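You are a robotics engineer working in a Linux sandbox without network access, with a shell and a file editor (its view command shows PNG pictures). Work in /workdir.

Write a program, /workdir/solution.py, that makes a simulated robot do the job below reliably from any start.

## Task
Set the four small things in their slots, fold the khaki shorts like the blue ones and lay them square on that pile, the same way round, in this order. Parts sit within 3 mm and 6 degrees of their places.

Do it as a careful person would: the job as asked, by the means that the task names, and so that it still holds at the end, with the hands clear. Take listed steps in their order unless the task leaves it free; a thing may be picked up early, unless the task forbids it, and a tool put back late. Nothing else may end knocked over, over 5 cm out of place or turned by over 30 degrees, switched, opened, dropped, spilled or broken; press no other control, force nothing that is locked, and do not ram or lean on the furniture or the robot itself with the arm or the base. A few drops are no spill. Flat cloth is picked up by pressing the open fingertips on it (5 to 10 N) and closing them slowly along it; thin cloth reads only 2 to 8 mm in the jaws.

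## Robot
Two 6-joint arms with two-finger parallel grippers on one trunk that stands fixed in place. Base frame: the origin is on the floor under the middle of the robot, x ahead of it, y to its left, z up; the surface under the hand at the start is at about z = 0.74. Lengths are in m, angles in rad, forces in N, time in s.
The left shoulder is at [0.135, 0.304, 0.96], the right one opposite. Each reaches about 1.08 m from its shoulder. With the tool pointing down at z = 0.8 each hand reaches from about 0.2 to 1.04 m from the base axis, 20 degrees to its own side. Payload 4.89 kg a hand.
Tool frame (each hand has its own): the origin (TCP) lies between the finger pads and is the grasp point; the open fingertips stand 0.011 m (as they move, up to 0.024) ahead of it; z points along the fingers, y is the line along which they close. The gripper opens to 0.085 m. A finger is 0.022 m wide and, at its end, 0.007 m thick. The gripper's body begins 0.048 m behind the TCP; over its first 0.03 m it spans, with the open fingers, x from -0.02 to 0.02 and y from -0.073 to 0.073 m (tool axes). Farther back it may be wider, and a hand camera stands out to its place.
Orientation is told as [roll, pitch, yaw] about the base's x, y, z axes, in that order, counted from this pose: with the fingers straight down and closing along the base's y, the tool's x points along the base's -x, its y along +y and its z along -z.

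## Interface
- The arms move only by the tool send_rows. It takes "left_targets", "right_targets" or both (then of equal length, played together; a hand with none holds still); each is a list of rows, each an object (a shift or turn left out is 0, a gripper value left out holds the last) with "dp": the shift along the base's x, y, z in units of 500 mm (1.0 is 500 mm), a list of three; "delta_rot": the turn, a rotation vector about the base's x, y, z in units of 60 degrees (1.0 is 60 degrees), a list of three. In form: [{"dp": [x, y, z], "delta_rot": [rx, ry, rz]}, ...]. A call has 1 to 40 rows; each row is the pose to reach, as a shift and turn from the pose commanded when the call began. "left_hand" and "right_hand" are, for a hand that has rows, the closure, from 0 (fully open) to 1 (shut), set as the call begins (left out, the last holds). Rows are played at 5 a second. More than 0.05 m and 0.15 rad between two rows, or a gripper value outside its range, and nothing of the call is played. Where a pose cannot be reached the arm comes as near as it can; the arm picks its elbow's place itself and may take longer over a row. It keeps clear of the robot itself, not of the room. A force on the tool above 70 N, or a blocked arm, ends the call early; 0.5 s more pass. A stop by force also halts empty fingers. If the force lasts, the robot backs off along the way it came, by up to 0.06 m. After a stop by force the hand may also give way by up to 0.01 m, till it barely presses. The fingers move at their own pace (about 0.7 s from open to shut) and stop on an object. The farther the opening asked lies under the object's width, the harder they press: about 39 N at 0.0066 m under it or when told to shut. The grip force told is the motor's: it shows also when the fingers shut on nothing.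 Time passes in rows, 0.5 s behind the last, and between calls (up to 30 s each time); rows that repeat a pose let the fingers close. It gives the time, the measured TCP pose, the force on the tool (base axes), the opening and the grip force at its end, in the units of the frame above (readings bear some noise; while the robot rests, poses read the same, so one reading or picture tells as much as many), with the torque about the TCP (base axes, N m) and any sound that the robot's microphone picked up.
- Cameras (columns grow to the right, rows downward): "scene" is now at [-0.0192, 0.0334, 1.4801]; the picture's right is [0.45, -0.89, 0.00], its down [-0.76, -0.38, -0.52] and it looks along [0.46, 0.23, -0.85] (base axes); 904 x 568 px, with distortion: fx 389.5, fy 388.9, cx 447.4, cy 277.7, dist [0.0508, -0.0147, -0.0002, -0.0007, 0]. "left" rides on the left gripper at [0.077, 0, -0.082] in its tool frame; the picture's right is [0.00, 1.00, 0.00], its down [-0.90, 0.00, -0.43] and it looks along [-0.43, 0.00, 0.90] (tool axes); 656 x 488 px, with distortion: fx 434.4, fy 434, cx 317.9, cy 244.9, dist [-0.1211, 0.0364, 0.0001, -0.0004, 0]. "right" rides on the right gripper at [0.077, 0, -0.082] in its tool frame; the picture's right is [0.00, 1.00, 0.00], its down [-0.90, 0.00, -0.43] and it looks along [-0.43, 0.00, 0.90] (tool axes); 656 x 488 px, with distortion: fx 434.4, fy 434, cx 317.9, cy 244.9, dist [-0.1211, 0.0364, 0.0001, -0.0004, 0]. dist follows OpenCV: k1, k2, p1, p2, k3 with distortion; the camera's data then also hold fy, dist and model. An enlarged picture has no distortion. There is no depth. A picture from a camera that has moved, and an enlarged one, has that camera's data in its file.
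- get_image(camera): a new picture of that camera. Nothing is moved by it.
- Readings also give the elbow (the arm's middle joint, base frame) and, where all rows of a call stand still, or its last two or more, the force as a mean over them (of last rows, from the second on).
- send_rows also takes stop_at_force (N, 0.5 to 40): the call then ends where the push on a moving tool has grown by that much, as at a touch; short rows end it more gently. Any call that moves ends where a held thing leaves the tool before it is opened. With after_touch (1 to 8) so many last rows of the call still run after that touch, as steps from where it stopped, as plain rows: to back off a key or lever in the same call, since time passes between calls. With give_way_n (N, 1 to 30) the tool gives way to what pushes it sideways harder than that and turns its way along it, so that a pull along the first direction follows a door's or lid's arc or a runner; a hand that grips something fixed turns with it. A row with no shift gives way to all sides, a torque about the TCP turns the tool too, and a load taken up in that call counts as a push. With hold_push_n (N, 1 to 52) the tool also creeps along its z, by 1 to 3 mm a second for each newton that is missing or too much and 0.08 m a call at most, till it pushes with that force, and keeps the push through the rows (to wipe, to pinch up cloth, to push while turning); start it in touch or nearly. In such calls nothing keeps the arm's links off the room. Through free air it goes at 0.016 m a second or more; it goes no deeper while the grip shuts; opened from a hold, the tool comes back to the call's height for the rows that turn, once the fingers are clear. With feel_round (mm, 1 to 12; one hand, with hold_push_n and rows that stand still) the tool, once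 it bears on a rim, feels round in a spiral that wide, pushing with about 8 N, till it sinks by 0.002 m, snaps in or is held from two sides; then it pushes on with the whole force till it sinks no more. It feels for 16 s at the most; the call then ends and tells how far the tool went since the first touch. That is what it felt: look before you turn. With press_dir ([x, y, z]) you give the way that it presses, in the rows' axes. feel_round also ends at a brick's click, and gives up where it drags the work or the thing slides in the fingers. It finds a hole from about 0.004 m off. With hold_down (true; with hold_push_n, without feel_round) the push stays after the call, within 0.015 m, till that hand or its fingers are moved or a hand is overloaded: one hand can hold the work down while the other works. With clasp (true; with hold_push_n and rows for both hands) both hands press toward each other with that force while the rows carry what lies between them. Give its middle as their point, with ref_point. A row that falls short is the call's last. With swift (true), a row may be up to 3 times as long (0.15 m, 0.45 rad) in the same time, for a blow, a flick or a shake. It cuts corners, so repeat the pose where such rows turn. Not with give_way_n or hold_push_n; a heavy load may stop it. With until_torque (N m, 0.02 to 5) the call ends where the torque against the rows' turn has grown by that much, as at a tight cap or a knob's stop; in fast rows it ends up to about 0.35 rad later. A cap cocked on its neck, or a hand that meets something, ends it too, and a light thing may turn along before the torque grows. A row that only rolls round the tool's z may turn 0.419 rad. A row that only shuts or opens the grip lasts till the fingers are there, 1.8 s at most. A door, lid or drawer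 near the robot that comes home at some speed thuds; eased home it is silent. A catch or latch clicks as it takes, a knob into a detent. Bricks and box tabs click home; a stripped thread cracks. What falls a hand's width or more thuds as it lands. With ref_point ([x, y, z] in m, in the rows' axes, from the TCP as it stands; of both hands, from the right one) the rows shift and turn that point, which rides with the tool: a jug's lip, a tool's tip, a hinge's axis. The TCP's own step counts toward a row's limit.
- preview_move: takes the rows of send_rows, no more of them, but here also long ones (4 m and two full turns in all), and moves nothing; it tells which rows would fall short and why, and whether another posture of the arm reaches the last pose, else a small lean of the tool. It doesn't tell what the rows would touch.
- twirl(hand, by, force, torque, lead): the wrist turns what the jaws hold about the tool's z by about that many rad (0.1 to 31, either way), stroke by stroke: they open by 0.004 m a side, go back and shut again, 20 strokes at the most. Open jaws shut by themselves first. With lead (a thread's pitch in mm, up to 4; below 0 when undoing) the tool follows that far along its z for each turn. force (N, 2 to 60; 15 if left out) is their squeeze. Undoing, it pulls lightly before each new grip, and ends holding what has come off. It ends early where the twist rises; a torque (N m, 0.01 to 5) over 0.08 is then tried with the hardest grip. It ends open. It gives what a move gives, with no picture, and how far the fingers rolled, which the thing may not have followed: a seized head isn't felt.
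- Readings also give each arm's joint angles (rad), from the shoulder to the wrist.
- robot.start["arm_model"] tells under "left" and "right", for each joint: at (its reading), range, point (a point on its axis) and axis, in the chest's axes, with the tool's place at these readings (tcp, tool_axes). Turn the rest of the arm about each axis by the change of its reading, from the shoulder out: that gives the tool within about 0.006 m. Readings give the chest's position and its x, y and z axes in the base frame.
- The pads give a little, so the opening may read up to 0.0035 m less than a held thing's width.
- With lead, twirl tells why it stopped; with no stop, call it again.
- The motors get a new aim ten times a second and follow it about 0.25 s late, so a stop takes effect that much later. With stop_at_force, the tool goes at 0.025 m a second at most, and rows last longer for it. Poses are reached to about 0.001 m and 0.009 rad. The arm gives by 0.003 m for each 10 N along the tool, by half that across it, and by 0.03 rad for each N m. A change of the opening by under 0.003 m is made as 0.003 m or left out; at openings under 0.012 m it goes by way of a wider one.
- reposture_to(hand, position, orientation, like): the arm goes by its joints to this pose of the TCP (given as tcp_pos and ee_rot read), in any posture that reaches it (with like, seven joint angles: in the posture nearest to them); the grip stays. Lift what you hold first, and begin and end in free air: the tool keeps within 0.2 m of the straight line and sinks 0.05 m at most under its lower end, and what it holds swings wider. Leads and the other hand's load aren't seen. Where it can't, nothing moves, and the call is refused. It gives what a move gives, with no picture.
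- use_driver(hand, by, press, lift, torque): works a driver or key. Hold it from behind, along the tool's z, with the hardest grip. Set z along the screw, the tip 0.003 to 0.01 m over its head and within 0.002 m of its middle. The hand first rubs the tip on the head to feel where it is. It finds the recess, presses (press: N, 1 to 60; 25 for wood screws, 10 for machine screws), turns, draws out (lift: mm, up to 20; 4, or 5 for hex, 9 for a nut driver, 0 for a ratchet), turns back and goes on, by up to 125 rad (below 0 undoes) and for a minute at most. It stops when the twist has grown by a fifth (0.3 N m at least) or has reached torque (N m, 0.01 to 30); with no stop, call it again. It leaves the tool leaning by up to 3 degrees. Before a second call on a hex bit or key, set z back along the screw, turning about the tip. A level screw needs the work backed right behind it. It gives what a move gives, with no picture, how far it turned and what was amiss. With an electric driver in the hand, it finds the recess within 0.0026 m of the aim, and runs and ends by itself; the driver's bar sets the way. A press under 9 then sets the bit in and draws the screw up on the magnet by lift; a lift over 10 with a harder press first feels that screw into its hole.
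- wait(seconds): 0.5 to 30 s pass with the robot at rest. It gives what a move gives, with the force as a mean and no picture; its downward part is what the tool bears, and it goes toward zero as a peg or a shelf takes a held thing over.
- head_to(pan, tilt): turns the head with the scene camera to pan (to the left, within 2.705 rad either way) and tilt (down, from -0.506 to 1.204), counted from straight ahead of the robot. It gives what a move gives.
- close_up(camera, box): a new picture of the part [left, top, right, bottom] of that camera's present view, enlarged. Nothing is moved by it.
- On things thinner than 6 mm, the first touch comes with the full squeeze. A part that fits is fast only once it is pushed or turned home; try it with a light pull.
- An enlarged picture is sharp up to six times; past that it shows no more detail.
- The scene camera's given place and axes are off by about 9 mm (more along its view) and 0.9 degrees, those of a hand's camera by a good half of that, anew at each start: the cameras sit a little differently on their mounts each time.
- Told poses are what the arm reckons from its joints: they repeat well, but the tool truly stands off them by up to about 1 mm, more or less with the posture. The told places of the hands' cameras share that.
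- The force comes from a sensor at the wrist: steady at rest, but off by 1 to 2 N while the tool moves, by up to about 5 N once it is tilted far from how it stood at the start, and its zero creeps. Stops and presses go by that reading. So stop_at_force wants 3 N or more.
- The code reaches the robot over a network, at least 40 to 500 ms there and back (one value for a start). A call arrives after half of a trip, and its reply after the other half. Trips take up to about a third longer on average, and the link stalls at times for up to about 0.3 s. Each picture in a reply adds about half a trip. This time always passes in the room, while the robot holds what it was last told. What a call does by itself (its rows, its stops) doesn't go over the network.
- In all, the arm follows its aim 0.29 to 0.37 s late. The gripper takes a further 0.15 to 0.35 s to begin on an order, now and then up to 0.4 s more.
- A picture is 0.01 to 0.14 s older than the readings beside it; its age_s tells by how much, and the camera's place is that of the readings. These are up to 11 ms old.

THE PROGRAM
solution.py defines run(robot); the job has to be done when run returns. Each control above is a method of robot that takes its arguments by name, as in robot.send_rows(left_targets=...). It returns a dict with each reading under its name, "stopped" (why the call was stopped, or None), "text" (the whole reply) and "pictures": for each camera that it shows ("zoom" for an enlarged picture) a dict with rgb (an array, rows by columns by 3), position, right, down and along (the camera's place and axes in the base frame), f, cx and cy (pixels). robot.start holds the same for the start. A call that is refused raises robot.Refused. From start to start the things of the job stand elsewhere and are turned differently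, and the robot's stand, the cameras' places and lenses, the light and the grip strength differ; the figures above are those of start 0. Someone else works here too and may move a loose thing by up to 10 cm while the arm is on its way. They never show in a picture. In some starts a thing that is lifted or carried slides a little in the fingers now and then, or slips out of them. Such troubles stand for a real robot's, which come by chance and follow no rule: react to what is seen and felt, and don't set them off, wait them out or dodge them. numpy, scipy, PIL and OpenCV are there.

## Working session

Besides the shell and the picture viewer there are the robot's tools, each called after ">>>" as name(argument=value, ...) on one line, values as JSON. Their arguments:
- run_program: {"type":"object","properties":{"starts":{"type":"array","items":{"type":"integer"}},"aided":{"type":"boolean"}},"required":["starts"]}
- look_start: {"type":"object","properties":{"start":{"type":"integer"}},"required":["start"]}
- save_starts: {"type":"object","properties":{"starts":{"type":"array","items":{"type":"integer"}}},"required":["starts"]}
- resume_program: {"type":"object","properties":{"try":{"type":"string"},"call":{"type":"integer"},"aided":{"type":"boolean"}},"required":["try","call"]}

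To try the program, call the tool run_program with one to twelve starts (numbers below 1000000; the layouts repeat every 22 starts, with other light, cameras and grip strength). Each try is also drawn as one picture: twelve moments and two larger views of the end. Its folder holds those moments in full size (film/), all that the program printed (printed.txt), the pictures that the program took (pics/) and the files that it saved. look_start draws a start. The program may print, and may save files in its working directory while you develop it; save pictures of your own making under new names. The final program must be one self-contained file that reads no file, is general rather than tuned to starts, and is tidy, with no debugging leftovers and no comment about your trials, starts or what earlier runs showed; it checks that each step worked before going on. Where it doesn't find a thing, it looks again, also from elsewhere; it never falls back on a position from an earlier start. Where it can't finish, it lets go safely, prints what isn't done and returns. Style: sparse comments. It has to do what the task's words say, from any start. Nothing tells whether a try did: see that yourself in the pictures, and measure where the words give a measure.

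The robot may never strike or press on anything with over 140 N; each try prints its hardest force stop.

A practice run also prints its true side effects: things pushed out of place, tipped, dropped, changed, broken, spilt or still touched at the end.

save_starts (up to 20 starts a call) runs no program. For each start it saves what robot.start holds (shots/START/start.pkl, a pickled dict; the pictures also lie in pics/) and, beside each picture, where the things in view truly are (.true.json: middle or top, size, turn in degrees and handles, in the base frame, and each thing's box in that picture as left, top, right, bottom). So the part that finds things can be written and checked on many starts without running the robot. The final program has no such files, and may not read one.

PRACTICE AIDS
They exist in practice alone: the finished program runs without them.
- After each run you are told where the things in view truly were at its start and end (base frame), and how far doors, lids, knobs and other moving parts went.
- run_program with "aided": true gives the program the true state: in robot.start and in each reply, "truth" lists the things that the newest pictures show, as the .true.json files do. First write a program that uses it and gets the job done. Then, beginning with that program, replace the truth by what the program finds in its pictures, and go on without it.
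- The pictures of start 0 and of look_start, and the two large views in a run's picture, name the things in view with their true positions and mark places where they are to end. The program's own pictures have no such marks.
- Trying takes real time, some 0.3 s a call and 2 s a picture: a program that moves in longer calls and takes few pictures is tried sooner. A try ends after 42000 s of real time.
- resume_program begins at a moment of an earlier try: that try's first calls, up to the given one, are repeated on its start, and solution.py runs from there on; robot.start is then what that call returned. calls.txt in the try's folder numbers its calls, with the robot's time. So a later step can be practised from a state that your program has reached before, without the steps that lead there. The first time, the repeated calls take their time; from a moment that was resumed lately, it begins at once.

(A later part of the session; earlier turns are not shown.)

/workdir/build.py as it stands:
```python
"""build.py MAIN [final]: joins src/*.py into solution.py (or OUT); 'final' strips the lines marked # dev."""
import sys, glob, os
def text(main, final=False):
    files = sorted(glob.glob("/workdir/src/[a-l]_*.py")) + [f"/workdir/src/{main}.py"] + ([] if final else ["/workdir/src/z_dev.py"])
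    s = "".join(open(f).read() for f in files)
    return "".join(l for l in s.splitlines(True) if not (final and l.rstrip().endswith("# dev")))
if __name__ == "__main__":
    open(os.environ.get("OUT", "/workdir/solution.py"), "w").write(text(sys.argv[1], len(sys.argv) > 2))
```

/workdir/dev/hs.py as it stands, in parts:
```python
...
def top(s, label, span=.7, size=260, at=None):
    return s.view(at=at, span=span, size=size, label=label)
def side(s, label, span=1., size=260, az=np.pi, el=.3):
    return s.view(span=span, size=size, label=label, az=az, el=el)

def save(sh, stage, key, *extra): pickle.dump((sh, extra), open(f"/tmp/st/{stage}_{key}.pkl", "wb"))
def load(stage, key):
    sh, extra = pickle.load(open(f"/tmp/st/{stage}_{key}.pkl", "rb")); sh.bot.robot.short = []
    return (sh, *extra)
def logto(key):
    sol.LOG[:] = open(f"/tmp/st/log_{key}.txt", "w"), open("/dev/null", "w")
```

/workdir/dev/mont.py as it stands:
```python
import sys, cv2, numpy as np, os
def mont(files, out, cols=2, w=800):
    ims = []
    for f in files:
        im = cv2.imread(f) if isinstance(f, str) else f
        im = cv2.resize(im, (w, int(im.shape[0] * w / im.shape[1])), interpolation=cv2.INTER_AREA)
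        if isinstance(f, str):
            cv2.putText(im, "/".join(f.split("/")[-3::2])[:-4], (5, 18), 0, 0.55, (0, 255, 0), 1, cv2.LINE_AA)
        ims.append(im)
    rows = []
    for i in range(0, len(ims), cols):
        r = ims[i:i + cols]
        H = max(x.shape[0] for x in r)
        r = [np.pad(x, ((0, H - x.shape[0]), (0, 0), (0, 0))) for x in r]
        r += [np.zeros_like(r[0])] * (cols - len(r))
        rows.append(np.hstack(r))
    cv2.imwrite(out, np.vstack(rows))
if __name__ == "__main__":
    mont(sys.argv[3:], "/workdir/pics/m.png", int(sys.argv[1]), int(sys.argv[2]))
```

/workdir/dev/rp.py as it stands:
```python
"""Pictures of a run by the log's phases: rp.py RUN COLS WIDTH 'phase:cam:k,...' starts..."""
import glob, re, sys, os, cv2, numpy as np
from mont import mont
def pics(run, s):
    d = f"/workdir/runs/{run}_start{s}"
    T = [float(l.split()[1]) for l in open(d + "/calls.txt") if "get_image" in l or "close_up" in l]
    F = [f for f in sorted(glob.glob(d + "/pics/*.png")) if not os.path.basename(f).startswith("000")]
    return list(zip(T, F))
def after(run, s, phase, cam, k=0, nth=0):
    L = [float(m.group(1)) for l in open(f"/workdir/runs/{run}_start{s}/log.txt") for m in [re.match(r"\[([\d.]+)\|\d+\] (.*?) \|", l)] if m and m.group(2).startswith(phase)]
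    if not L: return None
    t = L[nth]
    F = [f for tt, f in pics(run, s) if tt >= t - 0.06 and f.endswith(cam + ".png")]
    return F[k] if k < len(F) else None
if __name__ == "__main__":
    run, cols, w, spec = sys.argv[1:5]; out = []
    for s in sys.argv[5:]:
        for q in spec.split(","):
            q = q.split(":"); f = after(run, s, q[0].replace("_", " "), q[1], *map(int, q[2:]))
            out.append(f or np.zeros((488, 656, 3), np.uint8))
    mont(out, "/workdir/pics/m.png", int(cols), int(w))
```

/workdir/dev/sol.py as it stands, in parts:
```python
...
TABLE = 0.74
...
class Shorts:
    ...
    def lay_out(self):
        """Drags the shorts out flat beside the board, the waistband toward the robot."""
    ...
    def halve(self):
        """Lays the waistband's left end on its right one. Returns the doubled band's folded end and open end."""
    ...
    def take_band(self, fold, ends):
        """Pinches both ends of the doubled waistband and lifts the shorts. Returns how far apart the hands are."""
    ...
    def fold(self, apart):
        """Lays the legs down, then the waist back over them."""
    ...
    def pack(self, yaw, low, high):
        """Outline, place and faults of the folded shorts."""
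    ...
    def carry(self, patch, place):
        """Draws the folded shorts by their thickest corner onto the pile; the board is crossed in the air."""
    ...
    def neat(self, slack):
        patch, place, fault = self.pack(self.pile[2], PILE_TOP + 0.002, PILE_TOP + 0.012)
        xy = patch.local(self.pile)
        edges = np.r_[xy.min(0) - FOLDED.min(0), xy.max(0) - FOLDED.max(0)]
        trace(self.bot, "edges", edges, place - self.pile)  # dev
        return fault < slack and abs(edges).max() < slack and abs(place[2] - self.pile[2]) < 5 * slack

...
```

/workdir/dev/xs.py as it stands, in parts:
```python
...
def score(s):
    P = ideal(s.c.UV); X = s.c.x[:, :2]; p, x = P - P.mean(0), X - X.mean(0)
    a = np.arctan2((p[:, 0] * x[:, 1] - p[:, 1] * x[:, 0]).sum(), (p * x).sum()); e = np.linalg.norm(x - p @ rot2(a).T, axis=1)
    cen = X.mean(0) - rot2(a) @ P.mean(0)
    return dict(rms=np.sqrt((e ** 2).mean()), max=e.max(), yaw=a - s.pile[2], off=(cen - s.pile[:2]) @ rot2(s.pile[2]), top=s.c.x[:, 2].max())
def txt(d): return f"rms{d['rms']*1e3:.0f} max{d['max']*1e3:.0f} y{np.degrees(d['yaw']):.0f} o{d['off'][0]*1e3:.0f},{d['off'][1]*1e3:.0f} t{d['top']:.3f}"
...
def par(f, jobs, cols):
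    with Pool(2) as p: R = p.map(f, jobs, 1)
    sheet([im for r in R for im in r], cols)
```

View /workdir/pics/m.png

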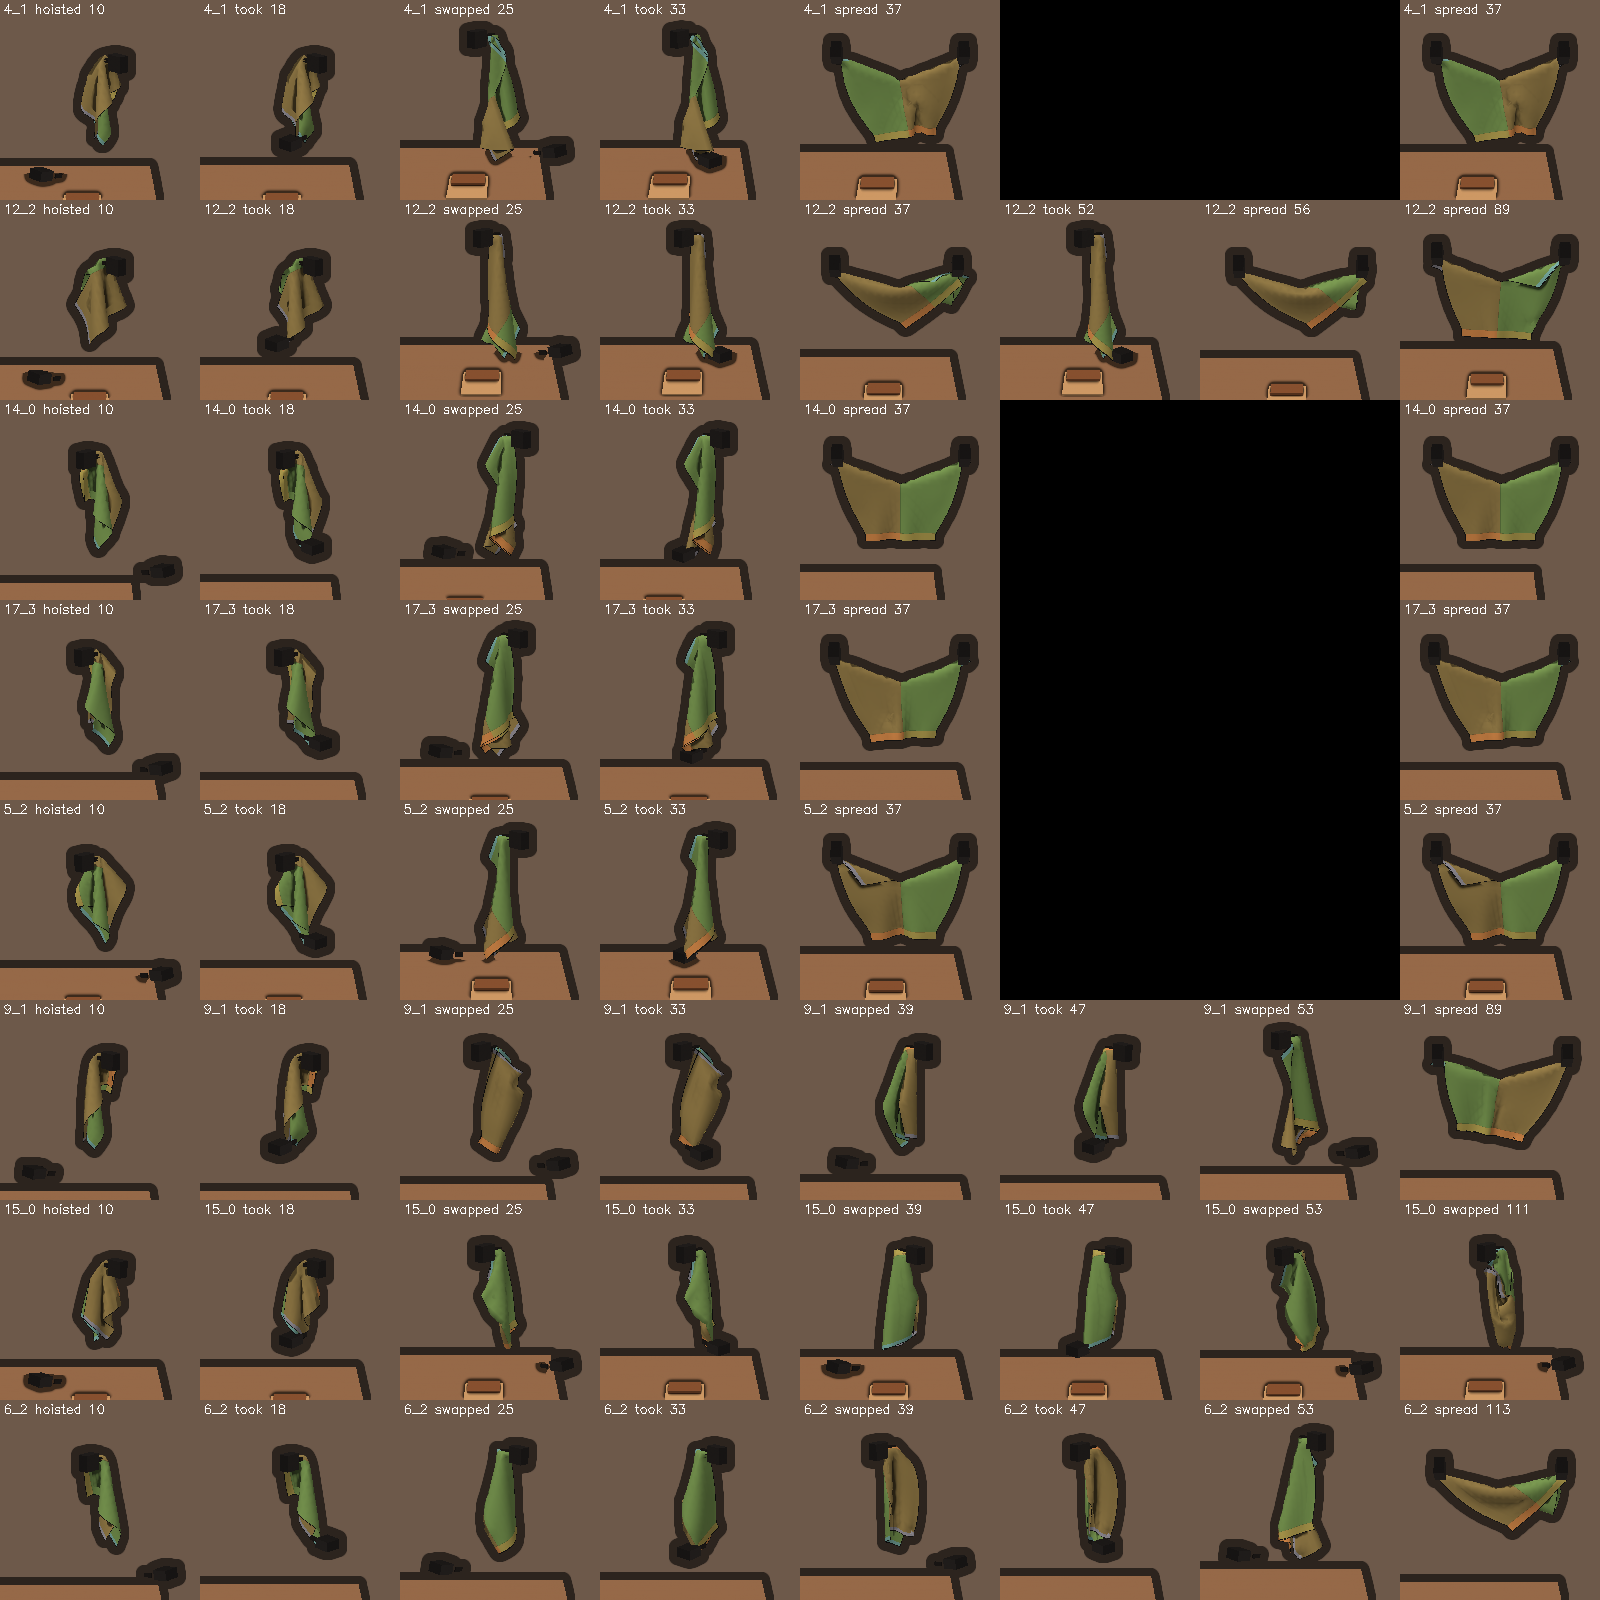

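```bash
cd /workdir/dev && cat > s2.py <<'EOF'
from hs import *
def f(key):
    logto(key); sh,=load("hems",key); s=sh.bot.robot; ims=[]; t0=s.t
    ot=sol.trace
    def tr(b,*a):
        ot(b,*a)
        if a[0] in ("laid","doubled","pack","edges"): ims.append(top(s,f"{key} {a[0]} "+(txt(score(s))[:22] if a[0] in ("pack","edges") else ""),size=200,span=.7 if a[0] in("laid","doubled") else .5))
        if a[0] in ("hanging","pack up","drawn"): ims.append(side(s,f"{a[0]} {s.t-t0:.0f}",size=200,span=.7,az=-2.6))
    sol.trace=tr
    try:
        sh.lay_out(); save(sh,"laid",key)
        e=sh.halve(); save(sh,"half",key,e)
        a=sh.take_band(*e); save(sh,"band",key,a)
        yaw=sh.fold(a); save(sh,"fold",key,yaw)
        patch,place,fault=sh.pack(yaw,TABLE+.004,TABLE+.014)
        sh.carry(patch,place); r=f"{fault:.3f} {sh.neat(.02)} {txt(score(s))}"
    except Trouble as e: r=str(e)
    except Exception: r=traceback.format_exc()
    sol.trace=ot
    print(key,r,round(s.t-t0),len(s.short),s.short[:5],flush=True)
    return (ims[:8]+[ims[0]*0]*8)[:8]
if __name__=="__main__": par(f,sys.argv[1:],8)
EOF
time python3 s2.py 0_1 4_1 14_0 12_2 17_3 5_2 9_1; cut -c1-200 /tmp/st/log_0_1.txt
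```

```text
4_1 the waistband doesn't lie flat 15 0 []
0_1 0.110 False rms109 max265 y3 o33,6 t0.837 84 0 []
14_0 0.074 False rms143 max281 y19 o93,-60 t0.836 91 5 [(36.6, 'left', 'wrist', [0.36, 0.9, 1.28], -3.0, 0.91, 0.67), (36.6, 'left', 'wrist', [0.34, 0.95, 1.26], -3.04, 0.92, 0.68), (36.6, 'left', 'wrist', [0.34, 0.95, 1.26], -3.04, 0.92, 0.68), (36.6, 'left', 'wrist', [0.34, 0.95, 1.26], -3.04, 0.92, 0.68), (40.6, 'left', 'wrist', [0.35, 0.95, 1.22], -3.01, 0.92, 0.66)]
12_2 the waistband isn't folded in half 30 0 []
5_2 the waistband isn't folded in half 30 0 []
17_3 0.031 False rms61 max114 y13 o24,-6 t0.822 84 0 []
9_1 0.126 False rms151 max304 y9 o73,-59 t0.825 83 3 [(89.1, 'left', 'wrist', [0.34, 0.85, 1.26], -3.01, 0.92, 0.62), (89.1, 'left', 'wrist', [0.34, 0.85, 1.26], -3.01, 0.92, 0.62), (89.1, 'left', 'wrist', [0.34, 0.85, 1.26], -3.01, 0.92, 0.62)]
[49.8|12] laid | L [0.875, 0.725, 0.924] [0.0, 0.0, 0.0] 0.06 R [0.45, -0.06, 1.05] [0.0, 0.0, 0.0] 0.06 
[52.0|12] waistband [0.5962, 0.6492] [0.557, 0.2884] 0.0045 0.1118 | L [0.652, 0.44, 1.113] [0.0, 0.0, 0.0] 0.085 R [0.45, -0.06, 1.05] [0.0, 0.0, 0.0] 0.06 
[56.4|12] touch left | L [0.607, 0.626, 0.764] [0, 0, 4] 0.048 R [0.45, -0.06, 1.05] [0.0, 0.0, 0.0] 0.06 stopped in row 1 (left hand): the force on the tool changed by as much as was asked
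[57.7|14] pinch left | L [0.607, 0.626, 0.767] [0, 0, 8] 0.009 R [0.45, -0.06, 1.05] [0.0, 0.0, 0.0] 0.06 
[62.4|19] halved | L [0.551, 0.296, 0.777] [0.0, 0.0, 0.0] 0.009 R [0.45, -0.06, 1.05] [0.0, 0.0, 0.0] 0.06 
[66.6|22] doubled [0.5443, 0.4532] [0.5259, 0.267] [0.5766, 0.4688] [0.557, 0.2884] | L [0.698, 0.359, 1.013] [0.0, 0.0, 0.0] 0.085 R [0.45, -0.06, 1.05] [0.0, 0.0, 0.0] 0.06 
[72.2|22] touch right | L [0.554, 0.553, 1.0] [0.0, 0.0, 0.0] 0.085 R [0.54, 0.286, 0.766] [0, 0, 4] 0.048 stopped in row 1 (right hand): the force on the tool changed by as much as was asked
[73.5|23] pinch right | L [0.554, 0.553, 1.0] [0.0, 0.0, 0.0] 0.085 R [0.539, 0.286, 0.768] [0, 0, 8] 0.009 
[78.1|28] touch left | L [0.554, 0.434, 0.766] [0, 0, 4] 0.048 R [0.539, 0.286, 0.778] [0.0, 0.0, 0.0] 0.009 stopped in row 1 (left hand): the force on the tool changed by as much as was asked
[79.4|30] pinch left | L [0.554, 0.434, 0.768] [0, 0, 8] 0.009 R [0.539, 0.286, 0.778] [0.0, 0.0, 0.0] 0.009 
[86.5|36] hanging 0.1491 | L [0.62, 0.36, 1.29] [0.0, 0.0, 0.0] 0.009 R [0.62, 0.195, 1.29] [0.0, 0.0, 0.0] 0.009 
[90.6|41] over site [0.71, 0.405] -0.785 | L [0.895, 0.194, 1.27] [0.0, 0.0, 0.0] 0.009 R [0.779, 0.078, 1.27] [0.0, 0.0, 0.0] 0.009 
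[103.7|53] pack [0.7226, 0.2038, -0.8969] 0.0234 [0.0323, 0.1102] 0.0734 -0.0324 0.092 False | L [0.671, 0.19, 1.093] [0.0, 0.0, 0.0] 0.085 R [0.42, -0.6, 1.13] [0.0, 0.0, 0.0] 0.085 
[108.6|53] touch left | L [0.758, 0.411, 0.766] [0, 0, 4] 0.06 R [0.42, -0.6, 1.13] [0.0, 0.0, 0.0] 0.085 stopped in row 1 (left hand): the force on the tool changed by as much as was asked
[110.0|55] pinch left | L [0.758, 0.412, 0.771] [0, 0, 8] 0.009 R [0.42, -0.6, 1.13] [0.0, 0.0, 0.0] 0.085 
[115.9|63] drawn [0.314, 1.0116] | L [0.314, 1.012, 0.812] [0.0, 0.0, 0.0] 0.009 R [0.42, -0.6, 1.13] [0.0, 0.0, 0.0] 0.085 
[120.3|67] pack [0.4813, 0.8971, 0.3449] 0.0186 [0.0126, 0.0897] 0.0804 -0.043 0.0801 False | L [0.469, 0.871, 1.093] [0.0, 0.0, 0.0] 0.085 R [0.42, -0.6, 1.13] [0.0, 0.0, 0.0] 0.085 
[120.3|67] edges [0.0095, -0.0689, 0.0432, 0.0341] [0.0413, 0.0131, 0.2925] | L [0.469, 0.871, 1.093] [0.0, 0.0, 0.0] 0.085 R [0.42, -0.6, 1.13] [0.0, 0.0, 0.0] 0.085 
real	3m3.768s
user	5m45.667s
sys	0m0.401s
```

View /workdir/pics/m.png

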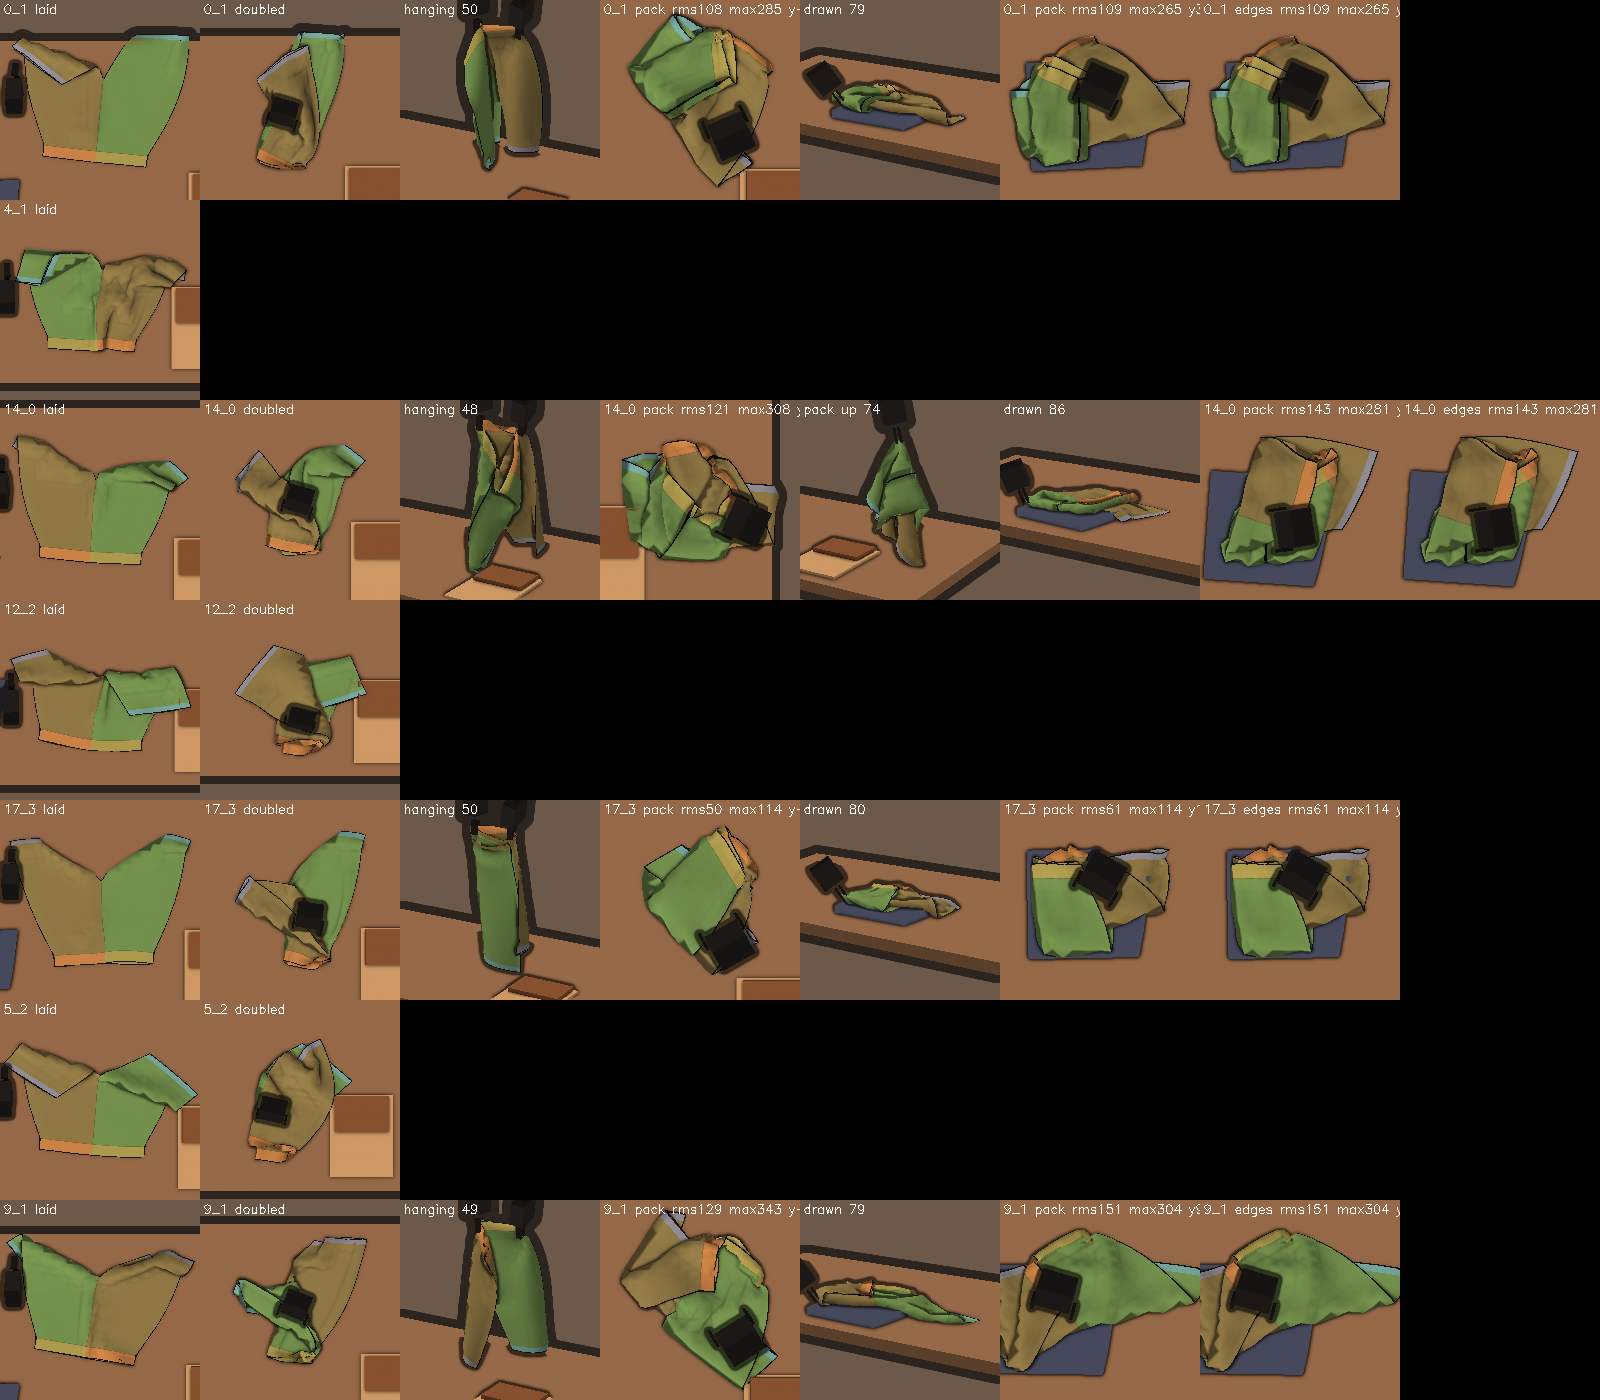

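```bash
cd /workdir && cut -c1-70 runs/009_start110/log.txt | head -70; for s in 66 88 110 132 6 17 14 9 7 5 12 15; do echo $s $(tail -1 runs/009_start$s/log.txt | cut -c1-90); done; sed -n 150,283p dev/exp10.py
```

```text
pile {'name': 'folded work shorts', 'centre': [0.44, 0.884, 0.764], 's
   cloth ('left',) {'centre': [0.359, 0.504, 0.775], 'corners': [[0.23
[10.5|227] shut | L [0.359, 0.484, 0.826] [0.0, -0.3, 0.5] 0.0093 R [0
[14.0|376] hang1 | L [0.578, -0.001, 1.521] [0.6, 1.8, -0.9] 0.007 R [
   cloth ('scene',) {'centre': [0.6, -0.056, 1.371], 'corners': [[0.51
   cloth ('right', 'scene') {'centre': [0.606, -0.021, 1.367], 'corner
   cloth ('right',) {'centre': [0.604, -0.027, 1.368], 'corners': [[0.
[25.6|786] took 0 | L [0.58, -0.0, 1.52] [1.0, 2.2, -1.5] 0.007 R [0.5
[29.1|933] swapped | L [0.58, 0.038, 1.393] [0.3, 2.6, 0.0] 0.007 R [0
[33.5|1069] released | L [0.54, 0.22, 1.06] [1.2, 2.7, 2.1] 0.0848 R [
   cloth ('scene',) {'centre': [0.594, -0.018, 1.311], 'corners': [[0.
   cloth ('left', 'scene') {'centre': [0.59, -0.017, 1.312], 'corners'
   cloth ('left',) {'centre': [0.589, -0.018, 1.311], 'corners': [[0.4
[38.8|1227] took 1 | L [0.56, 0.01, 1.043] [0.3, 3.5, 2.0] 0.0 R [0.58
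   cloth ('scene',) {'centre': [0.586, -0.022, 1.312], 'corners': [[0.
   cloth ('left', 'scene') {'centre': [0.586, -0.019, 1.311], 'corners
   cloth ('left',) {'centre': [0.585, -0.019, 1.311], 'corners': [[0.5
[48.4|1456] took 1 | L [0.543, -0.004, 1.043] [1.2, 3.5, 1.8] 0.0019 R
[51.9|1542] spread 0.6549047042398212 | L [0.52, 0.46, 1.299] [0.0, 0.
   cloth ('scene',) {'centre': [0.526, 0.14, 1.075], 'corners': [[0.51
[56.9|1659] lay start | L [0.36, 0.73, 1.21] [1.1, -0.5, -1.2] 0.0019 
   cloth ('scene',) {'centre': [0.354, 0.41, 0.984], 'corners': [[0.35
[61.8|1777] laid | L [0.83, 0.7, 0.82] [0.3, 2.4, -0.3] 0.0019 R [0.83
[67.8|1874] clear | L [0.615, 0.42, 1.133] [-0.2, -1.1, -0.4] 0.0848 R
   cloth ('scene', 'left') {'centre': [0.746, 0.41, 0.748], 'corners':
waistband 0.367484693558793 0.08992078903525275
[72.6|1922] touch left | L [0.546, 0.567, 0.766] [0.0, -0.1, 3.3] 0.04
[79.0|2092] pinch left | L [0.547, 0.567, 0.767] [0.8, 0.4, 7.4] 0.007
[83.0|2196] folded | L [0.574, 0.246, 0.778] [1.5, -0.4, 0.0] 0.0048 R
   cloth ('left', 'scene') {'centre': [0.726, 0.343, 0.751], 'corners'
doubled: W offsets [[0.146, 0.005], [0.182, -0.001]]
[96.6|2362] touch right | L [0.609, 0.53, 1.051] [0.1, -0.2, 0.6] 0.08
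[100.4|2481] pinch right | L [0.609, 0.53, 1.051] [0.2, -0.4, 0.9] 0.0
[101.6|2520] lifted g | L [0.609, 0.53, 1.051] [0.3, -0.4, 0.4] 0.0851
   cloth ('right', 'left') {'centre': [0.719, 0.338, 0.755], 'corners'
   cloth ('left', 'scene') {'centre': [0.719, 0.338, 0.75], 'corners':
doubled: W offsets [[0.141, 0.007], [0.166, 0.003]]
[114.5|2694] touch right | L [0.596, 0.521, 1.051] [0.0, -1.3, 0.0] 0.
[117.3|2778] pinch right | L [0.596, 0.521, 1.051] [0.1, -1.3, 0.4] 0.
[118.5|2817] lifted a | L [0.596, 0.521, 1.051] [-0.2, -1.4, 0.4] 0.08
   cloth ('right', 'left') {'centre': [0.703, 0.331, 0.757], 'corners'
   cloth ('left',) {'centre': [0.703, 0.331, 0.751], 'corners': [[0.65
[123.4|2968] touch left | L [0.526, 0.363, 0.776] [0.8, 1.6, -0.7] 0.0
[127.2|3216] pinch left | L [0.527, 0.363, 0.771] [-0.1, 3.9, 9.3] 0.0
[130.8|3376] hang | L [0.625, 0.339, 1.268] [1.4, -11.7, -1.3] 0.0019 
   cloth ('scene',) {'centre': [0.633, 0.241, 1.034], 'corners': [[0.5
[136.5|3539] over site | L [0.906, 0.18, 1.251] [-7.7, -6.9, -0.5] 0.0
   cloth ('scene',) {'centre': [0.85, 0.106, 1.019], 'corners': [[0.76
[140.9|3673] legs | L [0.617, 0.47, 0.999] [-9.2, -11.7, -0.7] 0.0019 
   cloth ('scene',) {'centre': [0.613, 0.317, 0.824], 'corners': [[0.4
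[144.7|3822] waist | L [0.864, 0.221, 0.784] [-9.5, -11.1, -0.4] 0.001
[153.5|3990] pack [0.71  0.405] -0.785 | L [0.662, 0.218, 1.052] [0.0,
   cloth ('scene', 'left') {'centre': [0.711, 0.228, 0.755], 'corners'
K [0.691 0.38 ] nominal [0.71  0.405]
[158.4|4054] touch left | L [0.691, 0.36, 0.767] [0.3, -0.4, 3.1] 0.06
[161.6|4179] pinch left | L [0.691, 0.36, 0.772] [1.6, -0.5, 9.3] 0.00
[166.8|4359] drag | L [0.618, 0.689, 0.838] [1.1, -0.1, 0.2] 0.0048 R 
   cloth ('left', 'scene') {'centre': [0.646, 0.57, 0.764], 'corners':
[169.1|4431] drag | L [0.502, 0.894, 0.838] [2.5, -0.1, 0.7] 0.0048 R 
   cloth ('left', 'scene') {'centre': [0.569, 0.782, 0.772], 'corners'
[171.4|4490] drag | L [0.311, 1.009, 0.81] [2.3, -0.2, 0.3] 0.0048 R [
   cloth ('left', 'scene') {'centre': [0.422, 0.922, 0.785], 'corners'
[176.4|4543] end | L [0.442, 0.888, 1.051] [0.6, -0.4, 0.3] 0.0848 R [
   cloth ('scene', 'left') {'centre': [0.423, 0.921, 0.785], 'corners'
66 cloth ('scene', 'left') {'centre': [0.696, 0.206, 0.761], 'corners': [[0.556, 0.196, 0.
88 cloth ('scene', 'left') {'centre': [0.696, 0.213, 0.766], 'corners': [[0.566, 0.244, 0.
110 cloth ('scene', 'left') {'centre': [0.423, 0.921, 0.785], 'corners': [[0.303, 1.011, 0.
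132 cloth ('scene', 'left') {'centre': [0.444, 0.916, 0.79], 'corners': [[0.294, 0.946, 0.7
6 cloth ('scene', 'left') {'centre': [0.603, 0.949, 0.784], 'corners': [[0.427, 1.07, 0.7
17 cloth ('scene', 'left') {'centre': [0.55, 0.949, 0.787], 'corners': [[0.443, 1.069, 0.7
14 cloth ('scene', 'left') {'centre': [0.574, 1.07, 0.778], 'corners': [[0.392, 1.247, 0.7
9
7 cloth ('scene', 'left') {'centre': [0.561, 0.899, 0.782], 'corners': [[0.398, 1.051, 0.
5 cloth ('scene', 'left') {'centre': [0.858, 1.0, 0.792], 'corners': [[0.713, 1.136, 0.79
12 cloth ('scene', 'left') {'centre': [0.974, 0.976, 0.79], 'corners': [[0.871, 1.117, 0.8
15 cloth ('scene', 'left') {'centre': [0.966, 0.94, 0.79], 'corners': [[0.875, 1.115, 0.81
def lift_doubled(b, kinds, u, v):
    def lean(h, p, R):
        return {h: (p, TABLE, leaned(h, [*p, 0.81], R))}
    for k, kind in enumerate(kinds):
        C, t = see(b, "left", "scene")
        c = np.array(t["neck"][:2]); W = C[2:, :2]
        say("doubled: W offsets", np.round((W - c) @ np.c_[u, v], 3).tolist())
        u = unit(W.mean(0) - c); n = np.array([-u[1], u[0]]); v = n * np.sign(n @ v); yaw = np.arctan2(v[1], v[0])
        ev, eu = (W - c) @ v, (W - c) @ u
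        b.go("left", *view("left", c - 0.12 * u + 0.05 * v, 0.42), **FAST)
        if kind == "a":
            G = lean("right", c + (eu.min() - 0.018) * u + (ev.min() + 0.015) * v, aim(yaw, 0.15, -1.57))
        if kind == "b":
            G = lean("right", c + (eu.min() - 0.018) * u + (ev.max() + 0.027) * v, aim(yaw, 0, -1.57))
        if kind == "g":
            G = lean("right", c + (eu.min() - 0.013) * u + (ev.mean() + 0.013) * v, aim(yaw + 0.7, 0.15, -1.57))
        pinch(b, G, 0.048, 8)
        p0 = b.pos["right"].copy()
        b.go("right", p0 + [0, 0, 0.05]); log(b, "lifted", kind)
        C, t = see(b, "right", "left")
        if b.width("right") > 0.001 and C[2:, 2].min() > 0.775 or k == len(kinds) - 1:
            break
        b.go("right", p0 + [*(-0.005 * v), 0.008]); let_go(b, "right")
        b.move({"left": view("left", c + 0.12 * v + 0.1 * u, 0.42), "right": ([0.45, -0.05, 1.05], aim(0.9, 1.0))}, grip={h: 0 for h in HANDS}, **FAST)
    b.go("right", p0 + [*(0.004 * u), 0.012]); C, t = see(b, "left"); c = np.array(t["neck"][:2])
    pinch(b, lean("left", c + 0.016 * u + 0.015 * v, aim(yaw, 0.17, 1.57)), 0.048, 8)
    return np.linalg.norm((b.pos["left"] - b.pos["right"])[:2]), 0.7 * (kind == "g")


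def s_lay(b, K, yaw, sep, skew):
    def pose(x, z, t=0.0, K=K, yaw=yaw):
        out = {}
        for h in HANDS:
            p = np.array([*(K + rot2(yaw) @ [x, -0.018 - sep * (h == "right")]), TABLE + z])
            out[h] = (p, leaned(h, p, aim(yaw, t) @ Rot.from_euler("z", SG[h] * 1.57 - skew * (h == "right")).as_matrix()))
        return out
    p = b.pos["left"][:2]; up = np.array([min(p[0] + 0.1, 0.66), min(p[1], 0.42)])
    together(b, [pose(0, 0.33, 0, 0.5 * (p + up), 0), pose(0, 0.53, 0, up, 0)]); log(b, "hang")
    see(b, "scene")
    b.note(b.r.head_to(pan=float(np.arctan2(K[1] - 0.1, K[0])), tilt=0.6))
    b.move(pose(0.3, 0.51), rows=14, hold=4); log(b, "over site")
    see(b, "scene")
    together(b, [pose(x, z, t) for x, z, t in ((0.26, 0.465, 0), (0.165, 0.43, 0), (0.05, 0.375, 0), (-0.04, 0.315, -0.15), (-0.11, 0.26, -0.3))], 0.035); log(b, "legs")
    see(b, "scene")
    together(b, [pose(x, z, t) for x, z, t in ((0, 0.255, 0), (0.11, 0.21, 0), (0.195, 0.125, 0), (0.24, 0.045, 0))], 0.035); log(b, "waist")
    let_go(b, *HANDS)
    cen = K + rot2(yaw) @ [0.136, -0.15]
    b.move({"left": view("left", cen, 0.42), "right": ([0.3, -0.75, 1.1], aim(-0.6, 0))}, grip={h: 0 for h in HANDS}, **FAST); log(b, "pack", K, yaw)


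def carry(b, K0, yaw0, pile, pyaw, kind, lift):
    C, t = see(b, "scene", "left")
    d = rot2(yaw0 + HD)[:, 0]; e = rot2(pyaw + HD)[:, 0]
    K = np.array(t["corners"])[:, :2]; K = K[np.argmax(K @ d)]
    say("K", K, "nominal", K0)
    if np.linalg.norm(K - K0) > 0.07: K = K0
    roll = -1.57 * (kind == "along"); inset = 0.02
    p = K - inset * d
    R = lambda p, tg, t: leaned("left", p, aim(np.arctan2(-tg[1], -tg[0]), t, roll))
    pinch(b, {"left": (p, TABLE, R([*p, 0.81], d, 0.2 * (kind == "along")))}, 0.06, 8)
    p0 = b.pos["left"].copy(); end = pile + rot2(pyaw) @ [-0.136, 0.1525] - (inset + 0.005) * e
    def inside(p):
        while not reaches("left", p, aim(0, 0)):
            p = p - [*(0.004 * unit(p[:2] - BASE["left"])), 0]
        return p
    if lift:
        ell = 0.24; ax = p0[:2] - ell * d; B = np.array([ax, ax + 0.25 * d, end - (ell + 0.22) * e, end - ell * e]); path = []
        for t in np.linspace(0, 1, 25)[1:]:
            q = (1 - t) ** 3 * B[0] + 3 * (1 - t) ** 2 * t * B[1] + 3 * (1 - t) * t * t * B[2] + t ** 3 * B[3]
            tg = unit((1 - t) ** 2 * (B[1] - B[0]) + 2 * (1 - t) * t * (B[2] - B[1]) + t * t * (B[3] - B[2]))
            p = np.array([*(q + ell * tg), np.interp(t, [0, 0.15, 0.7, 1], [0.775, 0.772 + lift, 0.772 + lift, 0.812])])
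            path.append((p, R(p, tg, 0.6)))
        parts = [path[:10], path[10:17], path[17:]]
    else:
        at = lambda a, h: inside(np.array([*(end - a * e), 0.772 + h]))
        p = inside(p0 + [*(-0.05 * d), 0.42])
        b.go("left", p, R(p, d, 0.2), step=0.035); log(b, "pack up"); see(b, "scene")
        b.go("left", at(0.6, 0.42), R(at(0.6, 0.42), e, 0.2), rows=14, hold=4); see(b, "scene")
        path = [(at(a, h), R(at(a, h), e, t)) for a, h, t in ((0.53, 0.33, 0.2), (0.45, 0.255, 0.3), (0.37, 0.2, 0.4), (0.26, 0.14, 0.5), (0.15, 0.1, 0.6), (0.07, 0.07, 0.6), (0, 0.04, 0.6))]
        parts = [path[:4], path[4:]]
    b.note(b.r.head_to(pan=0.8, tilt=0.7))
    for part in parts:
        b.via("left", part, 0.035, 0.14); log(b, "drag"); see(b, "left", "scene")
    let_go(b, "left")
    b.go("left", *view("left", pile, 0.42), grip=0, **FAST); log(b, "end")
    see(b, "scene", "left")
    p = np.array([max(0.62, pile[0] - 0.1), pile[1] - 0.3]); d = pile - p
    b.go("left", [*p, 0.95], aim(np.arctan2(d[1], d[0]), 0.5), **FAST); b.pic("left")


def rest(b, start, bx, by, pile, pyaw):
    inset, vg, kinds, site, kkind, lift = VAR[start]
    lay(b, bx - 0.185, by + 0.39, 0.62)
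    u, v = fold(b, 0.65, inset, vg)
    sep, skew = lift_doubled(b, kinds, u, v)
    K, yaw = (np.array([bx + 0.315, by + 0.375]), -0.785) if site == "free" else (np.array([max(0.5, bx - 0.16), by - 0.135]), 0.0)
    s_lay(b, K, yaw, np.clip(sep + 0.004, 0.14, 0.165), skew)
    carry(b, K, yaw, pile, pyaw, kkind, lift)


def run(robot):
    try:
        main(robot)
    except Exception:
        import traceback; say(traceback.format_exc()); print(traceback.format_exc()[-300:])


def main(robot):
    start = int(os.getcwd().split("start")[-1])
    lib.OUT[0] = open("log.txt", "w")
    b = Bot(robot)
    c = np.array(cloth_truth(b)["centre"])
    bx, by, _ = [t for t in robot.start["truth"] if t["name"] == "small board"][0]["centre"]
    A = "left" if c[1] > by else "right"; B = OTHER[A]
    b.note(robot.head_to(pan=0.0, tilt=0.35))
    b.go("left", *view("left", [bx + 0.05, by + 0.86], 0.45), **FAST); b.pic("left")
    t = max((t for t in b.s["truth"] if t["name"].startswith("folded")), key=lambda t: t["centre"][2])
    pile, pyaw = np.array(t["centre"][:2]), np.radians(t["yaw"] + 90); say("pile", t)
    b.move({A: view(A, c, 0.4), B: level(B, [0.54, 0.22 * SG[B], 1.12])}, **FAST)
    C, t = see(b, A); c = np.array(t["centre"])
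    R = ori(0)
    b.via(A, [([c[0], c[1] - 0.02 * SG[A], 0.92], R), ([c[0], c[1] - 0.02 * SG[A], 0.825], R, 3)], **FAST)
    b.go(A, b.pos[A] + [0, 0, 0.0005], grip=1, rows=4); log(b, "shut")
    b.via(A, [([c[0], c[1] - 0.03 * SG[A], 1.2], aim(0, 0.5), 7), level(A, [0.58, 0.0, 1.52], 0, 0.9) + (7,)], **FAST); log(b, "hang1")
    for k in range(5):
        held = take(b, B)
        if k and held < 2 and last < 2 or k == 4:
            break
        swap(b, A, B)
        A, B, last = B, A, held
    spread(b, B, A, 0.62, [0.52, 0.15, 1.3])
    see(b, "scene")
    b.note(robot.head_to(pan=0.6, tilt=0.6))
    rest(b, start, bx, by, pile, pyaw)
```

```bash
cd /workdir/dev && python3 rp.py 009 6 330 'clear:left:0,folded:left:0,hang:scene:0:-1,over_site:scene:0,pack:left:0,end:left:0' 66 88 110 132 6 17 14 7
```

```text
(no output)
```

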